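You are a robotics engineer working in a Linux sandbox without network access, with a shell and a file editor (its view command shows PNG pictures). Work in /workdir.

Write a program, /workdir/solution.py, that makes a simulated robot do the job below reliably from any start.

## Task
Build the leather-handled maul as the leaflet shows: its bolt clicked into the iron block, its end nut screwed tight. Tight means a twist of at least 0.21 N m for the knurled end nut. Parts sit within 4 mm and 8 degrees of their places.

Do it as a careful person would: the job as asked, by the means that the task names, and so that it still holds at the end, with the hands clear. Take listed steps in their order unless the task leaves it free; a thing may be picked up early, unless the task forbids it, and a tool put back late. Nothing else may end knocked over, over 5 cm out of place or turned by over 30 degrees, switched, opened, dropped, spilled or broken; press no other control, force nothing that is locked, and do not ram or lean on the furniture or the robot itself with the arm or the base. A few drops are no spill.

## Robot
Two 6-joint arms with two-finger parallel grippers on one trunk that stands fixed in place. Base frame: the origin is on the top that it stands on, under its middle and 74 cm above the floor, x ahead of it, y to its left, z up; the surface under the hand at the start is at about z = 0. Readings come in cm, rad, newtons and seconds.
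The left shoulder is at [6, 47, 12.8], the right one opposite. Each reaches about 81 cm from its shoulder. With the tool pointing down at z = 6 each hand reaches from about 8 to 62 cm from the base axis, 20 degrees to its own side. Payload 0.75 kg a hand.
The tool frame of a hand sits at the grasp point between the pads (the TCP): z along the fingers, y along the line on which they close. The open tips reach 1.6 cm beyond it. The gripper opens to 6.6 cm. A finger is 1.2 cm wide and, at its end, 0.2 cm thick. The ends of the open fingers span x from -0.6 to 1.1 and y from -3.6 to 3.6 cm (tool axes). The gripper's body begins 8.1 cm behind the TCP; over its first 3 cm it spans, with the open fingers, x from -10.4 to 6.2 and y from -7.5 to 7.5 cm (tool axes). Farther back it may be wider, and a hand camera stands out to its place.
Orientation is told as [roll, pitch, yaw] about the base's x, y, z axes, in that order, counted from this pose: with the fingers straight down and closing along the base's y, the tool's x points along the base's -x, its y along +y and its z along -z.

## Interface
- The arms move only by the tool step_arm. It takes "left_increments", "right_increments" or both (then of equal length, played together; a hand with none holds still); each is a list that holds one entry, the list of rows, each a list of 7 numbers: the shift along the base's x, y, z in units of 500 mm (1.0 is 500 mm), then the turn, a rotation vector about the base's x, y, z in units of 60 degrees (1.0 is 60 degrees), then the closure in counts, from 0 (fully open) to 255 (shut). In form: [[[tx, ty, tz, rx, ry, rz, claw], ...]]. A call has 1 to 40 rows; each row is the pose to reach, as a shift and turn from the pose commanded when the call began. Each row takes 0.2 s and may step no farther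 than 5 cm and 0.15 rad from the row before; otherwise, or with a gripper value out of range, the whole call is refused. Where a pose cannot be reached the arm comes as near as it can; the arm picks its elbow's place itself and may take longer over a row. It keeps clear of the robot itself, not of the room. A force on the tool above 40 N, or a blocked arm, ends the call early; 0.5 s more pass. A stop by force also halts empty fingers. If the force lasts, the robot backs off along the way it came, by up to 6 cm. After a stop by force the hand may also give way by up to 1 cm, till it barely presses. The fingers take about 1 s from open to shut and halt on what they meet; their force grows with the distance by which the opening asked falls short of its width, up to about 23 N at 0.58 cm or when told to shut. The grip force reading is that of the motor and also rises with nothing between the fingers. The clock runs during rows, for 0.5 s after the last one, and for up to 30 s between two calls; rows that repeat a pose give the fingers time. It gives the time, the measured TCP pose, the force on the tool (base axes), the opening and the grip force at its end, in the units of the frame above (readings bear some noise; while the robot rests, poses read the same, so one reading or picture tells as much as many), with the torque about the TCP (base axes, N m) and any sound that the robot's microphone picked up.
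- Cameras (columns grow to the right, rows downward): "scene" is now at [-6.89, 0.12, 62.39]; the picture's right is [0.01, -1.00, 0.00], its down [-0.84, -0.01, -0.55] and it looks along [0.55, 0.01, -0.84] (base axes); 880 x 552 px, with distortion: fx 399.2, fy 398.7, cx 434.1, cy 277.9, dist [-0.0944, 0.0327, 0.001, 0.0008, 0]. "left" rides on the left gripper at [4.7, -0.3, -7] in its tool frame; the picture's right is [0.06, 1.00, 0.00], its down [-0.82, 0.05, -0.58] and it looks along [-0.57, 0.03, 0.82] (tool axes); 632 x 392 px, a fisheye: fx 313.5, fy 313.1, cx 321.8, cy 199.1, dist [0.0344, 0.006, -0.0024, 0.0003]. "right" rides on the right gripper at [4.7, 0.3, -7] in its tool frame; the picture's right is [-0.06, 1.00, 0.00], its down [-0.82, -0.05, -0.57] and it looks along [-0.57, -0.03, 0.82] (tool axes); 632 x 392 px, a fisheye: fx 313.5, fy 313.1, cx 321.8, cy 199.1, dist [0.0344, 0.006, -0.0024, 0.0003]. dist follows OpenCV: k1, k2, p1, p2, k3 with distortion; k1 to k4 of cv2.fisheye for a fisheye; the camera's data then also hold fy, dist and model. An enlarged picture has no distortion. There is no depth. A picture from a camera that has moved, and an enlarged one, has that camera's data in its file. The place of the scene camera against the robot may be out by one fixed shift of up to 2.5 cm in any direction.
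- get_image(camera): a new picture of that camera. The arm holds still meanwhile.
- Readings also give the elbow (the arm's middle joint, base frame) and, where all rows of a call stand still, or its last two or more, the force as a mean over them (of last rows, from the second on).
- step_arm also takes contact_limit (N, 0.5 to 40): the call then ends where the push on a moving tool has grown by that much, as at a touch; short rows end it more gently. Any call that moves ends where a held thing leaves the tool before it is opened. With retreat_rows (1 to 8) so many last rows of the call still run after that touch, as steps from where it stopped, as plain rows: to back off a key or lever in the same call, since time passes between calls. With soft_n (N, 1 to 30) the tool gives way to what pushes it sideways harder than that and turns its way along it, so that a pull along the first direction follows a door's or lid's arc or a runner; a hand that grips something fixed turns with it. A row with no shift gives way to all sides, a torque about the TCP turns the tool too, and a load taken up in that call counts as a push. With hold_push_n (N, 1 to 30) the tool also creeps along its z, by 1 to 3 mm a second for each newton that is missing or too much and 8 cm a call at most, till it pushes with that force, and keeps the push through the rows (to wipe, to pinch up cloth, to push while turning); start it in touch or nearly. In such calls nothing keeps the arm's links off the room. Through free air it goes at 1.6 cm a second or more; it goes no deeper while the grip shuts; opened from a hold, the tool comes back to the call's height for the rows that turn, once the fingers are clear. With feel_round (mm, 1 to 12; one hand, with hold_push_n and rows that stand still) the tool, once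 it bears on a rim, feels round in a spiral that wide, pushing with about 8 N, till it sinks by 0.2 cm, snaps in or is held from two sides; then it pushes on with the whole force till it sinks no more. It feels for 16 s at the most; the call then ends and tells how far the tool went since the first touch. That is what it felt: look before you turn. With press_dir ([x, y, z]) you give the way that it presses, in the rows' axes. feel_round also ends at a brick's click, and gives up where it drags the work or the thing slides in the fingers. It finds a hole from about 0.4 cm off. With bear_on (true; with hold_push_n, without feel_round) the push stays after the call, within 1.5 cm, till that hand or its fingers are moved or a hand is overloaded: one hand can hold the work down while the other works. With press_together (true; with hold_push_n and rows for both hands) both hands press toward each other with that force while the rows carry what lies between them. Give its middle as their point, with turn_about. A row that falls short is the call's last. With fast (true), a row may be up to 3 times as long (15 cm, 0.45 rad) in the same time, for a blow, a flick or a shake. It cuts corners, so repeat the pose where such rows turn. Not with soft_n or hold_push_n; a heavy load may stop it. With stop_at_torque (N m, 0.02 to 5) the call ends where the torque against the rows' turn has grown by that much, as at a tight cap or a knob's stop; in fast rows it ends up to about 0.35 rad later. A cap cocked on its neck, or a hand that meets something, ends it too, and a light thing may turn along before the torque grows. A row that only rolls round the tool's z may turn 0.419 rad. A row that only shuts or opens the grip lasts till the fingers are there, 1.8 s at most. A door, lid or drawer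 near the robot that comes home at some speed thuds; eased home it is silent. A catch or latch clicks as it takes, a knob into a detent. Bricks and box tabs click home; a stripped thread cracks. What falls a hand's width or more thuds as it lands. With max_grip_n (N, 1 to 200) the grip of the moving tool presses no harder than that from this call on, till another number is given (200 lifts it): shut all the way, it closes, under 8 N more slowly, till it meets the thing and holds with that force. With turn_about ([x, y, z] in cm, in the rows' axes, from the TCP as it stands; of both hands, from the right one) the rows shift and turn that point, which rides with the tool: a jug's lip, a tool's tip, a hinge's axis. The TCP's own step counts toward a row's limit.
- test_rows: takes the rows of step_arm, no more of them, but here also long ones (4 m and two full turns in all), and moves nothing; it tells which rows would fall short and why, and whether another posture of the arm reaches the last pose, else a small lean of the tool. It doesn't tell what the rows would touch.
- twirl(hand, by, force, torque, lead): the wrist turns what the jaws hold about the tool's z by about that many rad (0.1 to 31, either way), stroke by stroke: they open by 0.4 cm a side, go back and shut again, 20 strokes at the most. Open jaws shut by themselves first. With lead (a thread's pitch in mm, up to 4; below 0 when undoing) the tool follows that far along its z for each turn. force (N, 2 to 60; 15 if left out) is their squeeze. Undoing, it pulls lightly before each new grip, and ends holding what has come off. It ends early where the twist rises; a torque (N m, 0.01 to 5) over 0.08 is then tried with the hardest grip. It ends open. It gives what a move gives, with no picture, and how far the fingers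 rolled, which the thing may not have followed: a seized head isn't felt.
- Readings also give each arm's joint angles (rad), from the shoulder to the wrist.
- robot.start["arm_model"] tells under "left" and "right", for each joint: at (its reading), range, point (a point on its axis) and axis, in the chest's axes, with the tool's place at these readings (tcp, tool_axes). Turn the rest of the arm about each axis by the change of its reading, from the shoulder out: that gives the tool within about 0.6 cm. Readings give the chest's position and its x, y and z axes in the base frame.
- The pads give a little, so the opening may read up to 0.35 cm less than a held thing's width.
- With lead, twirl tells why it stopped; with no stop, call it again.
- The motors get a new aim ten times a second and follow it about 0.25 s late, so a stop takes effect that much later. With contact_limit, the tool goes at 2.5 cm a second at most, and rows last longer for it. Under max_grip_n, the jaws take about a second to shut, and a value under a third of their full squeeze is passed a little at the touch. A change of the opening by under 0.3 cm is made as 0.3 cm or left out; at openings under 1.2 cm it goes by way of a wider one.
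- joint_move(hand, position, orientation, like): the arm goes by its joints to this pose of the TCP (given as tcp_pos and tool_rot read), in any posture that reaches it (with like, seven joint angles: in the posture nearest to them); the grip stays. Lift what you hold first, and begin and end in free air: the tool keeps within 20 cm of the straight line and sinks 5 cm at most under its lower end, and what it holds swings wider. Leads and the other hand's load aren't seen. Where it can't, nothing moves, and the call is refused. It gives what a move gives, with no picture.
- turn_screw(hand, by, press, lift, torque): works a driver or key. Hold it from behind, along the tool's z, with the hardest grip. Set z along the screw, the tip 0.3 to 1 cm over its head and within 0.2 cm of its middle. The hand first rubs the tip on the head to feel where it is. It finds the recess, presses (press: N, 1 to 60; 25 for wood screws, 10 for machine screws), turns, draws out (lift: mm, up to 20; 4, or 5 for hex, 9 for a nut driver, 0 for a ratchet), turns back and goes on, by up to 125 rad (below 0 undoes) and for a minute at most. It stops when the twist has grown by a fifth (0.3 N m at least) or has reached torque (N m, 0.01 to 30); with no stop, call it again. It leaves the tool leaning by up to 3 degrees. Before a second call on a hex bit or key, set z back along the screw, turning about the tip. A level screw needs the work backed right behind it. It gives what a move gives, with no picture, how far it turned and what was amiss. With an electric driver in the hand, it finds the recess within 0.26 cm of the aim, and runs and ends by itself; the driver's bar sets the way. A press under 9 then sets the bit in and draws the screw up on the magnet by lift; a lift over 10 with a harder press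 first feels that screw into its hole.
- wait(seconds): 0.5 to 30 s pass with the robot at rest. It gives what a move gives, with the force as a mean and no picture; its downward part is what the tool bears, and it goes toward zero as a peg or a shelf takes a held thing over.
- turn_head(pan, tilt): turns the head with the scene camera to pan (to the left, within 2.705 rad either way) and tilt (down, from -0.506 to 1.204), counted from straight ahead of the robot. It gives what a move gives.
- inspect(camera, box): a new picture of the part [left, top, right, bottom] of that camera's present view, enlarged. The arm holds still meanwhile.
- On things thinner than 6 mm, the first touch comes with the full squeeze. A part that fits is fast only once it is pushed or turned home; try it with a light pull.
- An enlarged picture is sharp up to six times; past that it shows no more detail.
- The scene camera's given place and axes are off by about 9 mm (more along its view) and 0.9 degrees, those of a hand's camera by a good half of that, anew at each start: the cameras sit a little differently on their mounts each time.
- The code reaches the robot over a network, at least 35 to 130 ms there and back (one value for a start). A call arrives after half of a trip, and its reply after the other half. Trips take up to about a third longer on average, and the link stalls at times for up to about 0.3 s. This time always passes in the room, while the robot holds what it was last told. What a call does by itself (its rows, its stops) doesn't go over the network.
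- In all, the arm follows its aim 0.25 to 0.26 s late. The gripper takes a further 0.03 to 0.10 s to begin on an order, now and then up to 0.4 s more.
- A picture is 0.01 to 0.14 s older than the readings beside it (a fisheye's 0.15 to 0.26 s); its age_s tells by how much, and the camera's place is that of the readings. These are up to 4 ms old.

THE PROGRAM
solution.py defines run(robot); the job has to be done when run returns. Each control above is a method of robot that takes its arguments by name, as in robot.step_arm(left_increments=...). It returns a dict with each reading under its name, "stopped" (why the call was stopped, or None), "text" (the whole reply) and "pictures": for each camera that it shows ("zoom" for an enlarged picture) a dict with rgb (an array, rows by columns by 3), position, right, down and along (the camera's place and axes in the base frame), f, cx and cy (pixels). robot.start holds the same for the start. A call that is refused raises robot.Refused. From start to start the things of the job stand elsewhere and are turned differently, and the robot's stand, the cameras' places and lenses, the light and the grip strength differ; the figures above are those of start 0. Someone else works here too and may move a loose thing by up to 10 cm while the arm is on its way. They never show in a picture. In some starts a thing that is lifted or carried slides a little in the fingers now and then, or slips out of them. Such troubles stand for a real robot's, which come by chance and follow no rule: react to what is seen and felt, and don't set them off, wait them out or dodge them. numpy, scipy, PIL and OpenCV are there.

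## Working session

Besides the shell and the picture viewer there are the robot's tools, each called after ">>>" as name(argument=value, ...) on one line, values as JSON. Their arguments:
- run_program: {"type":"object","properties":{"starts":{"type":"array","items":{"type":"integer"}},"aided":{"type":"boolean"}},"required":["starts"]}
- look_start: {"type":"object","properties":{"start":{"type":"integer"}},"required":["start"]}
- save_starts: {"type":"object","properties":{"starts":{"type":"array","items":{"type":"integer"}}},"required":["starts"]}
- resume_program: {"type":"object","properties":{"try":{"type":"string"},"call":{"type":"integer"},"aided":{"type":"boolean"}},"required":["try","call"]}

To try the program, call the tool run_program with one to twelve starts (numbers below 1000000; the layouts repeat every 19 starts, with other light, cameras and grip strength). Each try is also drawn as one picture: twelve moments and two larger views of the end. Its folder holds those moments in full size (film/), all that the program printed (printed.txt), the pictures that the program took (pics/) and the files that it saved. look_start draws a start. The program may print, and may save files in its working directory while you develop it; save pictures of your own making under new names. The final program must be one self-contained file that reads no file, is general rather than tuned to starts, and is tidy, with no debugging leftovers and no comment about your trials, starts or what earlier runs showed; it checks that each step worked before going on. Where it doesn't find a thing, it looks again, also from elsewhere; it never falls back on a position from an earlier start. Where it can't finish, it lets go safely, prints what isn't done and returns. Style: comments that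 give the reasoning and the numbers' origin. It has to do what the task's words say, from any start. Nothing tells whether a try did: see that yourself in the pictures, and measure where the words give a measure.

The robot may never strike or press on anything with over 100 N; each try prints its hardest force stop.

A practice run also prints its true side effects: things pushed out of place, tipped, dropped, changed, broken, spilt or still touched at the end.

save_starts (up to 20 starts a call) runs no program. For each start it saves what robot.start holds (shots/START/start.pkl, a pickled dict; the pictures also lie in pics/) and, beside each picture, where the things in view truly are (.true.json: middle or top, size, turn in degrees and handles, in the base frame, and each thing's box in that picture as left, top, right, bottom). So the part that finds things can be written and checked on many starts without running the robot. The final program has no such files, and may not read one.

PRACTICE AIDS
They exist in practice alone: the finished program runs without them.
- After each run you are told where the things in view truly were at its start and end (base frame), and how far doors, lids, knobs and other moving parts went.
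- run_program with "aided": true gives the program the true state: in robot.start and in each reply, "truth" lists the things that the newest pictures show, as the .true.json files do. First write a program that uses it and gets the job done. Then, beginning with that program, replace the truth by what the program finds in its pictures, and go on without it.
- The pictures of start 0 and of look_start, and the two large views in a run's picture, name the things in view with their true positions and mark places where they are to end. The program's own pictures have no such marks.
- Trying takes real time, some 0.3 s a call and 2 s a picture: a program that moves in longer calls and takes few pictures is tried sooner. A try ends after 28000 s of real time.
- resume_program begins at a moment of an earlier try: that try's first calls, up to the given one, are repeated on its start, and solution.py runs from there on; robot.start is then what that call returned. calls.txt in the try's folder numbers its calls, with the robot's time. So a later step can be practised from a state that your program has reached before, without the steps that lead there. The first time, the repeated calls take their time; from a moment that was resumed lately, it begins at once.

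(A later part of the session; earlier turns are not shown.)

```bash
        for push in (8, 14, 20, 24, 28, 28):
            if not arm.heard:
                self.slide(arm, arm.pose, touching=True, push=push)
                note('push', push, arm.heard, self.height(arm), arm.force, truth(self.robot, 'bolt'))
        clicked = bool(arm.heard)
        self.slide(arm, arm.pose, touching=True)
        if not clicked:
            raise Trouble('the bolt does not click')
        self.let_go(arm)
        self.room.things.append(Thing(BOLT, self.axis[arm.side] @ frame(SOCKET_FLOOR * UP)))
        self.withdraw(arm, 4.5)

    def onto_bolt(self, arm, bottom, depth):
        shapes = [self.held.kind.shape]
        self.hover(arm, BOLT_TOP + 2.2, bottom,
                   [self.work_heading(arm, aside) for aside in (0.5, 0.65, 0.35, 0.8, 0.2, -0.4, 0)])
        self.find_in_hand(arm, shapes)
        self.enter(arm, shapes, self.post(BOLT_TOP), BOLT_TOP, depth, 0.07)

    def thread(self, arm, kind):
        foot = self.seat(kind)
        self.onto_bolt(arm, self.lowest(arm, foot), 1.0)
        if kind is NYLON:
            self.slide(arm, self.on_axis(arm, foot + CORE.height + 0.7), 1.5)
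            self.enter(arm, [kind.shape], [CORE.shape.raised(-CORE.height)], foot + CORE.height, 1.0, 0.1)
        self.slide(arm, self.on_axis(arm, self.lowest(arm, foot)), 1.0, touching=True)
        note('lowered', self.height(arm) - foot, arm.opening)
        self.let_go(arm)
        self.withdraw(arm, kind.radius + 4)
        over = self.over_seat(kind, 0.7)
        if over is None or abs(over) > 0.45:
            note('NOT SEATED')
        self.stack.append((kind, foot))

    # -- the nut

    def swing(self, arm, height, aside, **options):
        """Turns the hand about the bolt, to `aside` from the arm's own line."""
        pose = self.on_axis(arm, height, arm.bearing(self.block.place) + aside)
        self.slide(arm, pose, 3.0, about=apply(arm.pose, self.in_hand[:3, 3]), **options)

    def can_swing(self, arm, half):
        headings = arm.bearing(self.block.place) + (half + 0.1) * np.array([-1, 1])
        return all(arm.solve(self.on_axis(arm, BOLT_TOP, heading)) is not None for heading in headings)

    def start_nut(self, arm):
        """Sets the nut on the thread and, lightly pressed down, turns it back and then on till it holds."""
        height = BOLT_TOP - LEAD_IN
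        self.onto_bolt(arm, height, LEAD_IN)
        half = next((half for half in (0.95, 0.8, 0.6) if self.can_swing(arm, half)), 0.4)
        for aside in (half, -half):
            self.swing(arm, height, aside, touching=True, push=3)
            note('nut', aside, truth(self.robot, 'nut'))
        self.swing(arm, height, -half, touching=True)
        self.let_go(arm)
        self.withdraw(arm, 5)

    def steep_grip(self, half):
        """Chooses the arm and the least lean for strokes of `half` either way, and gives the arm.

        The fingertips' edges have to lie square across the nut. With the
        fingers' faces on it, their taper would pull the maul over as they slip.
        """
        for tilt in np.radians(np.arange(0, 41, 4)):
            axes = hand_axes(0, tilt)
            self.in_hand = np.linalg.inv(frame(0.8 * UP - axes @ FINGER_END, axes))
            for arm in self.nearest_first(self.block.place):
                if self.can_swing(arm, half):
                    note('steep', arm.side, np.degrees(tilt))
                    return arm
        raise Trouble('no arm reaches the nut')

    def find_nut(self, arm, gap, reach):
        """Finds the top of the maul from above; gives the gap under the nut, which was about `gap`."""
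        level = self.stack_top()
        pose = frame(apply(self.axis[arm.side], level * UP))
        view = arm.look([pose[:3, 3] - UP, pose[:3, 3] + 2.5 * UP], 2 + reach)
        fits = [(find(view, Group(*self.post(level)[:-1], NUT.shape.raised(under)), pose, [reach] * 3 + [0.01, 0.01, 1e-3],
                      reach, reach, arm.fingers(0.08), (10, 5, 3, 2.5)), under)
                for under in np.unique(np.maximum(gap + np.array([-0.07, 0, 0.07]), 0))]
        fit, gap = max(fits, key=lambda entry: entry[0].support)
        note('nut seen', [round(float(f.support), 2) for f, _ in fits], 'gap', gap, difference(pose, fit.pose)[:3], truth(self.robot, 'nut'))
        if fit.support < 0.3:
            raise Trouble('the nut is not to be seen on the bolt')
        self.axis[arm.side] = frame(fit.pose[:3, 3] - level * UP)
        return gap

    def strokes(self, half, gap):
        """Gives (arm, height, gap) again and again, each time with the fingers shut on the nut, ready to turn."""
        arm = self.steep_grip(half)
        self.park(self.other(arm))
        self.go(arm, self.on_axis(arm, self.stack_top() + gap + 3, arm.bearing(self.block.place)), 5.0)
        gap = self.find_nut(arm, gap, 1.0)
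        self.slide(arm, self.on_axis(arm, self.stack_top() + gap + 0.3), 1.0)
        while True:
            self.swing(arm, self.stack_top() + gap, half)
            gap = self.find_nut(arm, gap, 0.4)
            offset = np.linalg.inv(self.axis[arm.side]) @ arm.pose @ self.in_hand
            if np.hypot(*offset[:2, 3]) > 0.2 or abs(offset[2, 3] - self.stack_top() - gap) > 0.35:
                self.swing(arm, self.stack_top() + gap, half)
            arm.grip(0)
            if abs(arm.opening - 2 * NUT.radius) > 0.4:
                raise Trouble('the fingers missed the nut')
            gap = yield arm, gap

    def felt_twist(self, arm):
        """The twist on the nut, from the last joint's torque less that joint's own friction."""
        return -(arm.torque @ arm.pose[:3, 2]) / -arm.pose[2, 2] - WRIST_FRICTION

    def screw(self, half, steps, gap, finished):
        """Turns the nut on in strokes of `half` either way till finished(gap, twists); gives the gap."""
        arm = self.steep_grip(half)
        self.park(self.other(arm))
        self.go(arm, self.on_axis(arm, self.stack_top() + gap + 3, arm.bearing(self.block.place)), 5.0)
        gap = self.find_nut(arm, gap, 1.0)
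        self.slide(arm, self.on_axis(arm, self.stack_top() + gap + 0.3), 1.0)
        twists = []
        while not finished(gap, twists):
            self.swing(arm, self.stack_top() + gap, half)
            gap = self.find_nut(arm, gap, 0.4)
            off = (np.linalg.inv(self.axis[arm.side]) @ arm.pose @ self.in_hand)[:3, 3] - (self.stack_top() + gap) * UP
            if np.hypot(*off[:2]) > 0.2 or abs(off[2]) > 0.35:
                self.swing(arm, self.stack_top() + gap, half)
            arm.grip(0)
            if abs(arm.opening - 2 * NUT.radius) > 0.4:
                raise Trouble('the fingers missed the nut')
            gap, felt = max(0, gap - PITCH * half / np.pi), []
            for aside in np.linspace(half, -half, steps + 1)[1:]:
                self.swing(arm, self.stack_top() + gap, aside, touching=True)
                felt.append(self.felt_twist(arm))
            twists.append(max(felt))
            note('stroke', 'off', off, 'felt', np.array(felt), [(t[1]) for n in ('nut', 'pommel', 'iron') for t in truth(self.robot, n)], self.robot.last[arm.side + '_finger_force'])
            arm.grip(4.6)
        self.twist = max([self.twist] + twists)
        self.withdraw(arm, 3)
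        return gap

    def tighten(self):
        gap = BOLT_TOP - LEAD_IN - self.stack_top()
        gap = self.screw(0.95, 1, gap, lambda gap, twists: len(twists) > 24 or gap < 0.01 or max(twists, default=0) > 0.13)
        checkpoint(self, 'rundown')
        self.screw(0.6, 8, gap, lambda gap, twists: len(twists) > 10 or sum(twist > 0.13 for twist in twists) >= 3)

    # -- the whole

    def recover(self):
        """Gets the hands clear, keeping hold of a part, and looks round again."""
        for arm in self.arms.values():
            if arm is self.holder:
                self.rise(arm, arm.pose[2, 3] + (5 if BOLT in self.to_do else max(0, BOLT_TOP + 2 - self.height(arm))))
            elif arm is not self.watcher and arm.pose[2, 3] < 27:
                arm.grip(FULL_OPENING)
                self.withdraw(arm, 6)
        block = self.block
        self.survey()
        if self.axis and (self.block is not block or BOLT in self.to_do):
            free = self.other(self.holder) if self.holder else self.nearest_first(self.block.place)[0]
            if self.see_block(free, 2):
                self.set_axis()

    def persist(self, step):
        """Runs a step; after trouble, looks round and runs it again, up to five times."""
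        for attempt in range(6):
            try:
                if attempt:
                    self.recover()
                return step()
            except Trouble as trouble:
                print('Trouble: %s.' % trouble)
                note('TROUBLE', trouble)
                last = trouble
        raise last

    def prepare(self):
        for arm in self.arms.values():
            if not arm.mounted:
                arm.find_mount(self.robot.get_image(camera=arm.side)['pictures'][arm.side])
        if self.block is None:
            self.survey()
        self.calibrate()
        self.set_axis()

    def fit_next(self):
        kind = self.to_do[0]
        if self.holder is None:
            self.fetch(kind)
        arm = self.holder
        self.watch(self.other(arm))
        if kind is BOLT:
            self.set_bolt(arm)
        elif kind is NUT:
            self.start_nut(arm)
        else:
            self.thread(arm, kind)
        self.to_do.pop(0)

    def build(self):
        if not self.axis:
            for arm in self.arms.values():
                arm.find_mount(self.robot.start['pictures'][arm.side])
                self.rise(arm, 28)  # over all that may stand on the table
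            self.persist(self.prepare)
            checkpoint(self, 'cal')
        while self.to_do:
            self.persist(self.fit_next)
            checkpoint(self, 'left%02d' % len(self.to_do))
        self.persist(self.tighten)
        for arm in self.arms.values():
            self.park(arm)
EOF
python3 - <<'EOF'
s=open('/workdir/src/70_job.py').read()
a=s.index('    def strokes('); b=s.index('    def felt_twist')
s=s[:a]+s[b:]
open('/workdir/src/70_job.py','w').write(s)
def sub(f,a,b):
    s=open('/workdir/src/'+f).read(); assert s.count(a)==1,(f,a,s.count(a)); open('/workdir/src/'+f,'w').write(s.replace(a,b))
sub('10_geometry.py',"def lean_of(pose):","def heading_of(pose):\n    \"\"\"Of a hand with its jaws level.\"\"\"\n    return np.arctan2(-pose[0, 1], pose[1, 1])\n\n\ndef lean_of(pose):")
sub('50_parts.py',"    def points(self):","""    def overlaps(self, other):
        apart = np.linalg.norm((self.place - other.place)[:2])
        return apart < max(self.kind.radius, 1.4) + max(other.kind.radius, 1.4) - 0.3

    def points(self):""")
sub('60_room.py',"    def improve(self):","""    def forget_landmark(self):
        self.looks = [(*look[:-1], False) for look in self.looks]

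    def improve(self):""")
sub('60_room.py',"    def route(self,","""    def allows(self, arm, pose, margin):
        joints = arm.solve(pose)
        return joints is not None and self.clearance(arm, joints)[0] > margin

    def route(self,""")
sub('40_arm.py',"        self.anchored = False\n        self.claw","        self.anchored, self.mounted = False, False\n        self.heard = []\n        self.claw")
sub('40_arm.py',"            arm.read(reply)\n","            arm.read(reply)\n        if reply.get('heard'):\n            self.heard.append(reply['heard'])\n")
sub('40_arm.py',"""        if fit.support > 0.7:
            self.mount = np.linalg.inv(fit.pose) @ self.mount
        return fit.support > 0.7
""","""        note('mount', self.side, fit.support, fit.pose[:3, 3])
        if fit.support > 0.7:
            self.mount, self.mounted = np.linalg.inv(fit.pose) @ self.mount, True
""")
sub('40_arm.py',"; tells whether they were found.",".")
sub('40_arm.py',"SAG = 0.3e-3","WRIST_FRICTION = 0.04  # N m: what the last joint's torque reads when it turns freely\nSAG = 0.3e-3")
sub('40_arm.py',"    def note(self, reply):","    def heed(self, reply):")
s=open('/workdir/src/40_arm.py').read().replace('self.note(reply)','self.heed(reply)'); open('/workdir/src/40_arm.py','w').write(s)
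sub('90_dev.py',"""def truth(robot, name):
    T = robot.truth; T = T['things'] if isinstance(T, dict) else T
    return [(t['centre'], t['yaw'], t['tilt'], t['foot_top_z']) for t in T if name in t['name']]""","""def truth(robot, name, near=None):
    T = robot.truth or []; T = T['things'] if isinstance(T, dict) else T
    if name == 'head': name = 'nylon'
    return [(t['centre'], t['yaw'], t['tilt'], t['foot_top_z'][0]) for t in T if name in t['name'] and (near is None or np.hypot(*(t['centre'] - near)[:2]) < 3)]""")
EOF
cat > xa.py <<'EOF'
def experiment(robot):
    job = restore(robot, *CK) if 'CK' in globals() else Job(robot)
    job.build()
EOF
cat > t_plan.py <<'EOF'
from lib import *
import lib
names = {'iron': BLOCK, 'nylon': NYLON, 'plate': PLATE, 'ferrule': FERRULE, 'core': CORE, 'tan ': TAN, 'black': BLACK, 'red ': RED, 'pommel': POMMEL, 'bolt': BOLT, 'nut': NUT}
OUT=[]
def _note(*a):
    if a[0] in('TROUBLE','steep'): OUT.append(' '.join(map(str,a)))
    if a[0]=='took': OUT.append('%s:%d'%(a[1][:3],round(a[2][1])))
    if a[0]=='lowered' and a[1]>.3: OUT.append('drop%.1f'%a[1])
lib.note=_note; lib.truth=lambda *a: []
def world(s):
    r=Fake(); r.start=pickle.load(open(f'shots/{s}/start.pkl','rb')); job=Job(r); r.last=r.start
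    T=json.load(open(f'shots/{s}/pics/000_scene.true.json'))['things']
    things=[Thing(k,frame([*t['centre'][:2],t['foot_top_z'][0]],rotation(np.radians(t['yaw'])*UP))) for t in T for n,k in names.items() if n in t['name']]
    def survey():
        for a in job.arms.values(): job.park(a)
        if job.block is None: job.room.things=things; job.block=next(t for t in things if t.kind is BLOCK)
    job.survey=survey; job.rows=0
    for a in job.arms.values():
        def follow(path,*x,a=a,opening=None,push=0,**k):
            a.joints=path[-1]
            if opening: a.opening=opening
            if push>15: a.heard.append('snap')
            job.rows+=1
            return {'stopped':None}
        def grip(o,a=a): a.opening=o or 2*(job.to_do+[NUT])[0].radius
        a.follow=follow; a.grip=grip; a.anchored=a.mounted=True; a.find_mount=lambda p:None
    def see(arm,th,reach,landmark=False):
        if th.kind is BLOCK: OUT.append(arm.side[0])
        v=View(r.start['pictures']['left']); return v
    job.see=see; job.find_in_hand=lambda *a:None; job.over_seat=lambda *a:0
    job.sight=lambda arm,held,fixed,level,reach: np.linalg.inv(job.axis[arm.side]@frame(level*UP))@arm.pose@job.in_hand
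    job.find_nut=lambda arm,gap,reach: max(0,gap-.2); job.felt_twist=lambda arm:.2 if job.gap0 else 0; job.gap0=True
    return job
if __name__=='__main__':
  for s in map(int,sys.argv[1:]):
    job=world(s); t=time.time(); OUT.clear()
    try: job.build()
    except Trouble as e: OUT.append('FAILED')
    print(s,' '.join(OUT),'%.0fs'%(time.time()-t),flush=True)
EOF
(python3 t_plan.py 0 1 2 3 4 5 6 7 8 9 > tmp/p1.txt 2>&1 &  python3 t_plan.py 10 11 12 13 14 15 16 17 18 > tmp/p2.txt 2>&1; wait); cat tmp/p1.txt tmp/p2.txt | cut -c1-260
```

```text
0 l l l l l r r r r r bol:55 end:47 drop5.9 cor:55 nyl:55 end:47 fer:45 tan:45 bla:45 red:45 bla:45 tan:45 pom:45 end:45 steep right 24.000000000000004 steep right 16.0 5s
Trouble: no free way for the right arm.
Trouble: no free way for the right arm.
Trouble: no free way for the right arm.
Trouble: no free way for the right arm.
Trouble: no free way for the right arm.
Trouble: no free way for the right arm.
1 l l l l l r r r r r bol:55 end:47 drop5.9 cor:55 nyl:55 end:47 fer:45 tan:45 bla:45 red:45 bla:45 tan:45 pom:45 end:45 steep right 4.0 TROUBLE no free way for the right arm steep right 4.0 TROUBLE no free way for the right arm steep right 4.0 TROUBLE no free
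2 r r r r r l l l l l bol:55 end:47 drop5.9 cor:55 nyl:55 end:47 fer:45 tan:45 bla:45 red:45 bla:45 tan:45 pom:45 end:45 steep left 20.0 steep left 16.0 5s
3 r r r r r l l l l l bol:55 end:47 drop5.9 cor:55 nyl:55 end:47 fer:45 tan:45 bla:45 red:45 bla:45 tan:45 pom:45 end:45 steep left 0.0 steep left 0.0 5s
4 l l l l l r r r r r bol:55 end:47 drop5.9 cor:55 nyl:55 end:47 fer:45 tan:45 bla:45 red:45 bla:45 tan:45 pom:45 end:45 steep right 0.0 steep right 0.0 5s
5 l l l l l r r r r r bol:55 end:47 drop5.9 cor:55 nyl:55 end:47 fer:45 tan:45 bla:45 red:45 bla:45 tan:45 pom:45 end:45 steep right 0.0 steep right 0.0 5s
6 l l l l l r r r r r bol:55 end:47 drop5.9 cor:55 nyl:55 end:47 fer:45 tan:45 bla:45 red:45 bla:45 tan:45 pom:45 end:45 steep right 0.0 steep right 0.0 4s
7 l l l l l r r r r r bol:55 end:47 drop5.9 cor:55 nyl:55 end:47 fer:45 tan:45 bla:45 red:45 bla:45 tan:45 pom:45 end:45 steep right 0.0 steep right 0.0 4s
Trouble: no free way for the left arm.
Trouble: no free way for the left arm.
Trouble: no free way for the left arm.
Trouble: no free way for the left arm.
Trouble: no free way for the left arm.
Trouble: no free way for the left arm.
8 r r r r r l l l l l bol:55 end:47 drop5.9 cor:55 nyl:55 end:47 fer:45 tan:45 bla:45 red:45 bla:45 tan:45 pom:45 end:45 steep left 4.0 TROUBLE no free way for the left arm steep left 4.0 TROUBLE no free way for the left arm steep left 4.0 TROUBLE no free way 
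9 r r r r r l l l l l bol:55 end:47 drop5.9 cor:55 nyl:55 end:47 fer:45 tan:45 bla:45 red:45 bla:45 tan:45 pom:45 end:45 steep left 0.0 steep left 0.0 6s
Trouble: no free way for the left arm.
Trouble: no free way for the left arm.
Trouble: no free way for the left arm.
Trouble: no free way for the left arm.
Trouble: no free way for the left arm.
Trouble: no free way for the left arm.
10 r r r r r l l l l l bol:55 end:47 drop5.9 cor:55 nyl:55 end:47 fer:45 tan:45 bla:45 red:45 bla:45 tan:45 pom:45 end:45 steep left 20.0 steep left 12.000000000000002 TROUBLE no free way for the left arm steep left 20.0 steep left 12.000000000000002 TROUBLE n
Trouble: no free way for the right arm.
Trouble: no free way for the right arm.
Trouble: no free way for the right arm.
Trouble: no free way for the right arm.
Trouble: no free way for the right arm.
Trouble: no free way for the right arm.
11 l l l l l r r r r r bol:55 end:47 drop5.9 cor:55 nyl:55 end:47 fer:45 tan:45 bla:45 red:45 bla:45 tan:45 pom:45 end:45 steep right 0.0 TROUBLE no free way for the right arm steep right 0.0 TROUBLE no free way for the right arm steep right 0.0 TROUBLE no fre
12 l l l l l r r r r r bol:55 end:47 drop5.9 cor:55 nyl:55 end:47 fer:45 tan:45 bla:45 red:45 bla:45 tan:45 pom:45 end:45 steep right 0.0 steep right 0.0 4s
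Trouble: no free way for the left arm.
13 l l l l l r r r r r bol:55 TROUBLE no free way for the left arm end:47 drop5.9 cor:55 nyl:55 end:47 fer:45 tan:45 bla:45 red:45 bla:45 tan:45 pom:45 end:45 steep right 0.0 steep right 0.0 7s
Trouble: no free way for the right arm.
Trouble: no free way for the right arm.
Trouble: no free way for the right arm.
Trouble: no free way for the right arm.
Trouble: no free way for the right arm.
Trouble: no free way for the right arm.
14 l l l l l r r r r r bol:55 end:47 drop5.9 cor:55 nyl:55 end:47 fer:45 tan:45 bla:45 red:45 bla:45 tan:45 pom:45 end:45 steep right 0.0 TROUBLE no free way for the right arm steep right 0.0 TROUBLE no free way for the right arm steep right 0.0 TROUBLE no fre
15 l l l l l r r r r r bol:55 end:47 drop5.9 cor:55 nyl:55 end:47 fer:45 tan:45 bla:45 red:45 bla:45 tan:45 pom:45 end:45 steep right 0.0 steep right 0.0 4s
Trouble: no free way for the right arm.
Trouble: no free way for the right arm.
Trouble: no free way for the right arm.
Trouble: no free way for the right arm.
Trouble: no free way for the right arm.
Trouble: no free way for the right arm.
16 l l l l l r r r r r bol:55 end:47 drop5.9 cor:55 nyl:55 end:47 fer:45 tan:45 bla:45 red:45 bla:45 tan:45 pom:45 end:45 steep right 0.0 TROUBLE no free way for the right arm steep right 0.0 TROUBLE no free way for the right arm steep right 0.0 TROUBLE no fre
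Trouble: no free way for the left arm.
Trouble: no free way for the left arm.
Trouble: no free way for the left arm.
Trouble: no free way for the left arm.
Trouble: no free way for the left arm.
Trouble: no free way for the left arm.
17 r r r r r l l l l l bol:55 end:47 drop5.9 cor:55 nyl:55 end:47 fer:45 tan:45 bla:45 red:45 bla:45 tan:45 pom:45 end:45 steep left 0.0 TROUBLE no free way for the left arm steep left 0.0 TROUBLE no free way for the left arm steep left 0.0 TROUBLE no free way
Trouble: no free way for the right arm.
Trouble: no free way for the right arm.
Trouble: no free way for the right arm.
Trouble: no free way for the right arm.
Trouble: no free way for the right arm.
Trouble: no free way for the right arm.
18 l l l l l r r r r r bol:55 end:47 drop5.9 cor:55 nyl:55 end:47 fer:45 tan:45 bla:45 red:45 bla:45 tan:45 pom:45 end:45 steep right 8.0 steep right 4.0 TROUBLE no free way for the right arm steep right 8.0 steep right 4.0 TROUBLE no free way for the right ar
```

```bash
cd /workdir && ls && wc -l src/*
```

```text
an1.py
an2.py
an3.py
an4.py
an5.py
an6.py
an7.py
an8.py
build.py
dev.py
exp.py
lib.py
nn.sh
ov.py
pics
runs
shapes.py
shots
solution.py
src
src_ctx2
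start0
t1.py
t_mount.py
t_nut.py
t_plan.py
t_sv.py
t_sv2.py
tmp
tools.py
vis.py
x1.py
x2.py
x3.py
x4.py
x5.py
x6.py
x7.py
x8.py
x9.py
xa.py
   87 src/10_geometry.py
  120 src/20_shapes.py
  177 src/30_vision.py
  265 src/40_arm.py
  103 src/50_parts.py
   73 src/55_survey.py
  133 src/60_room.py
  621 src/70_job.py
   81 src/90_dev.py
 1660 total
```

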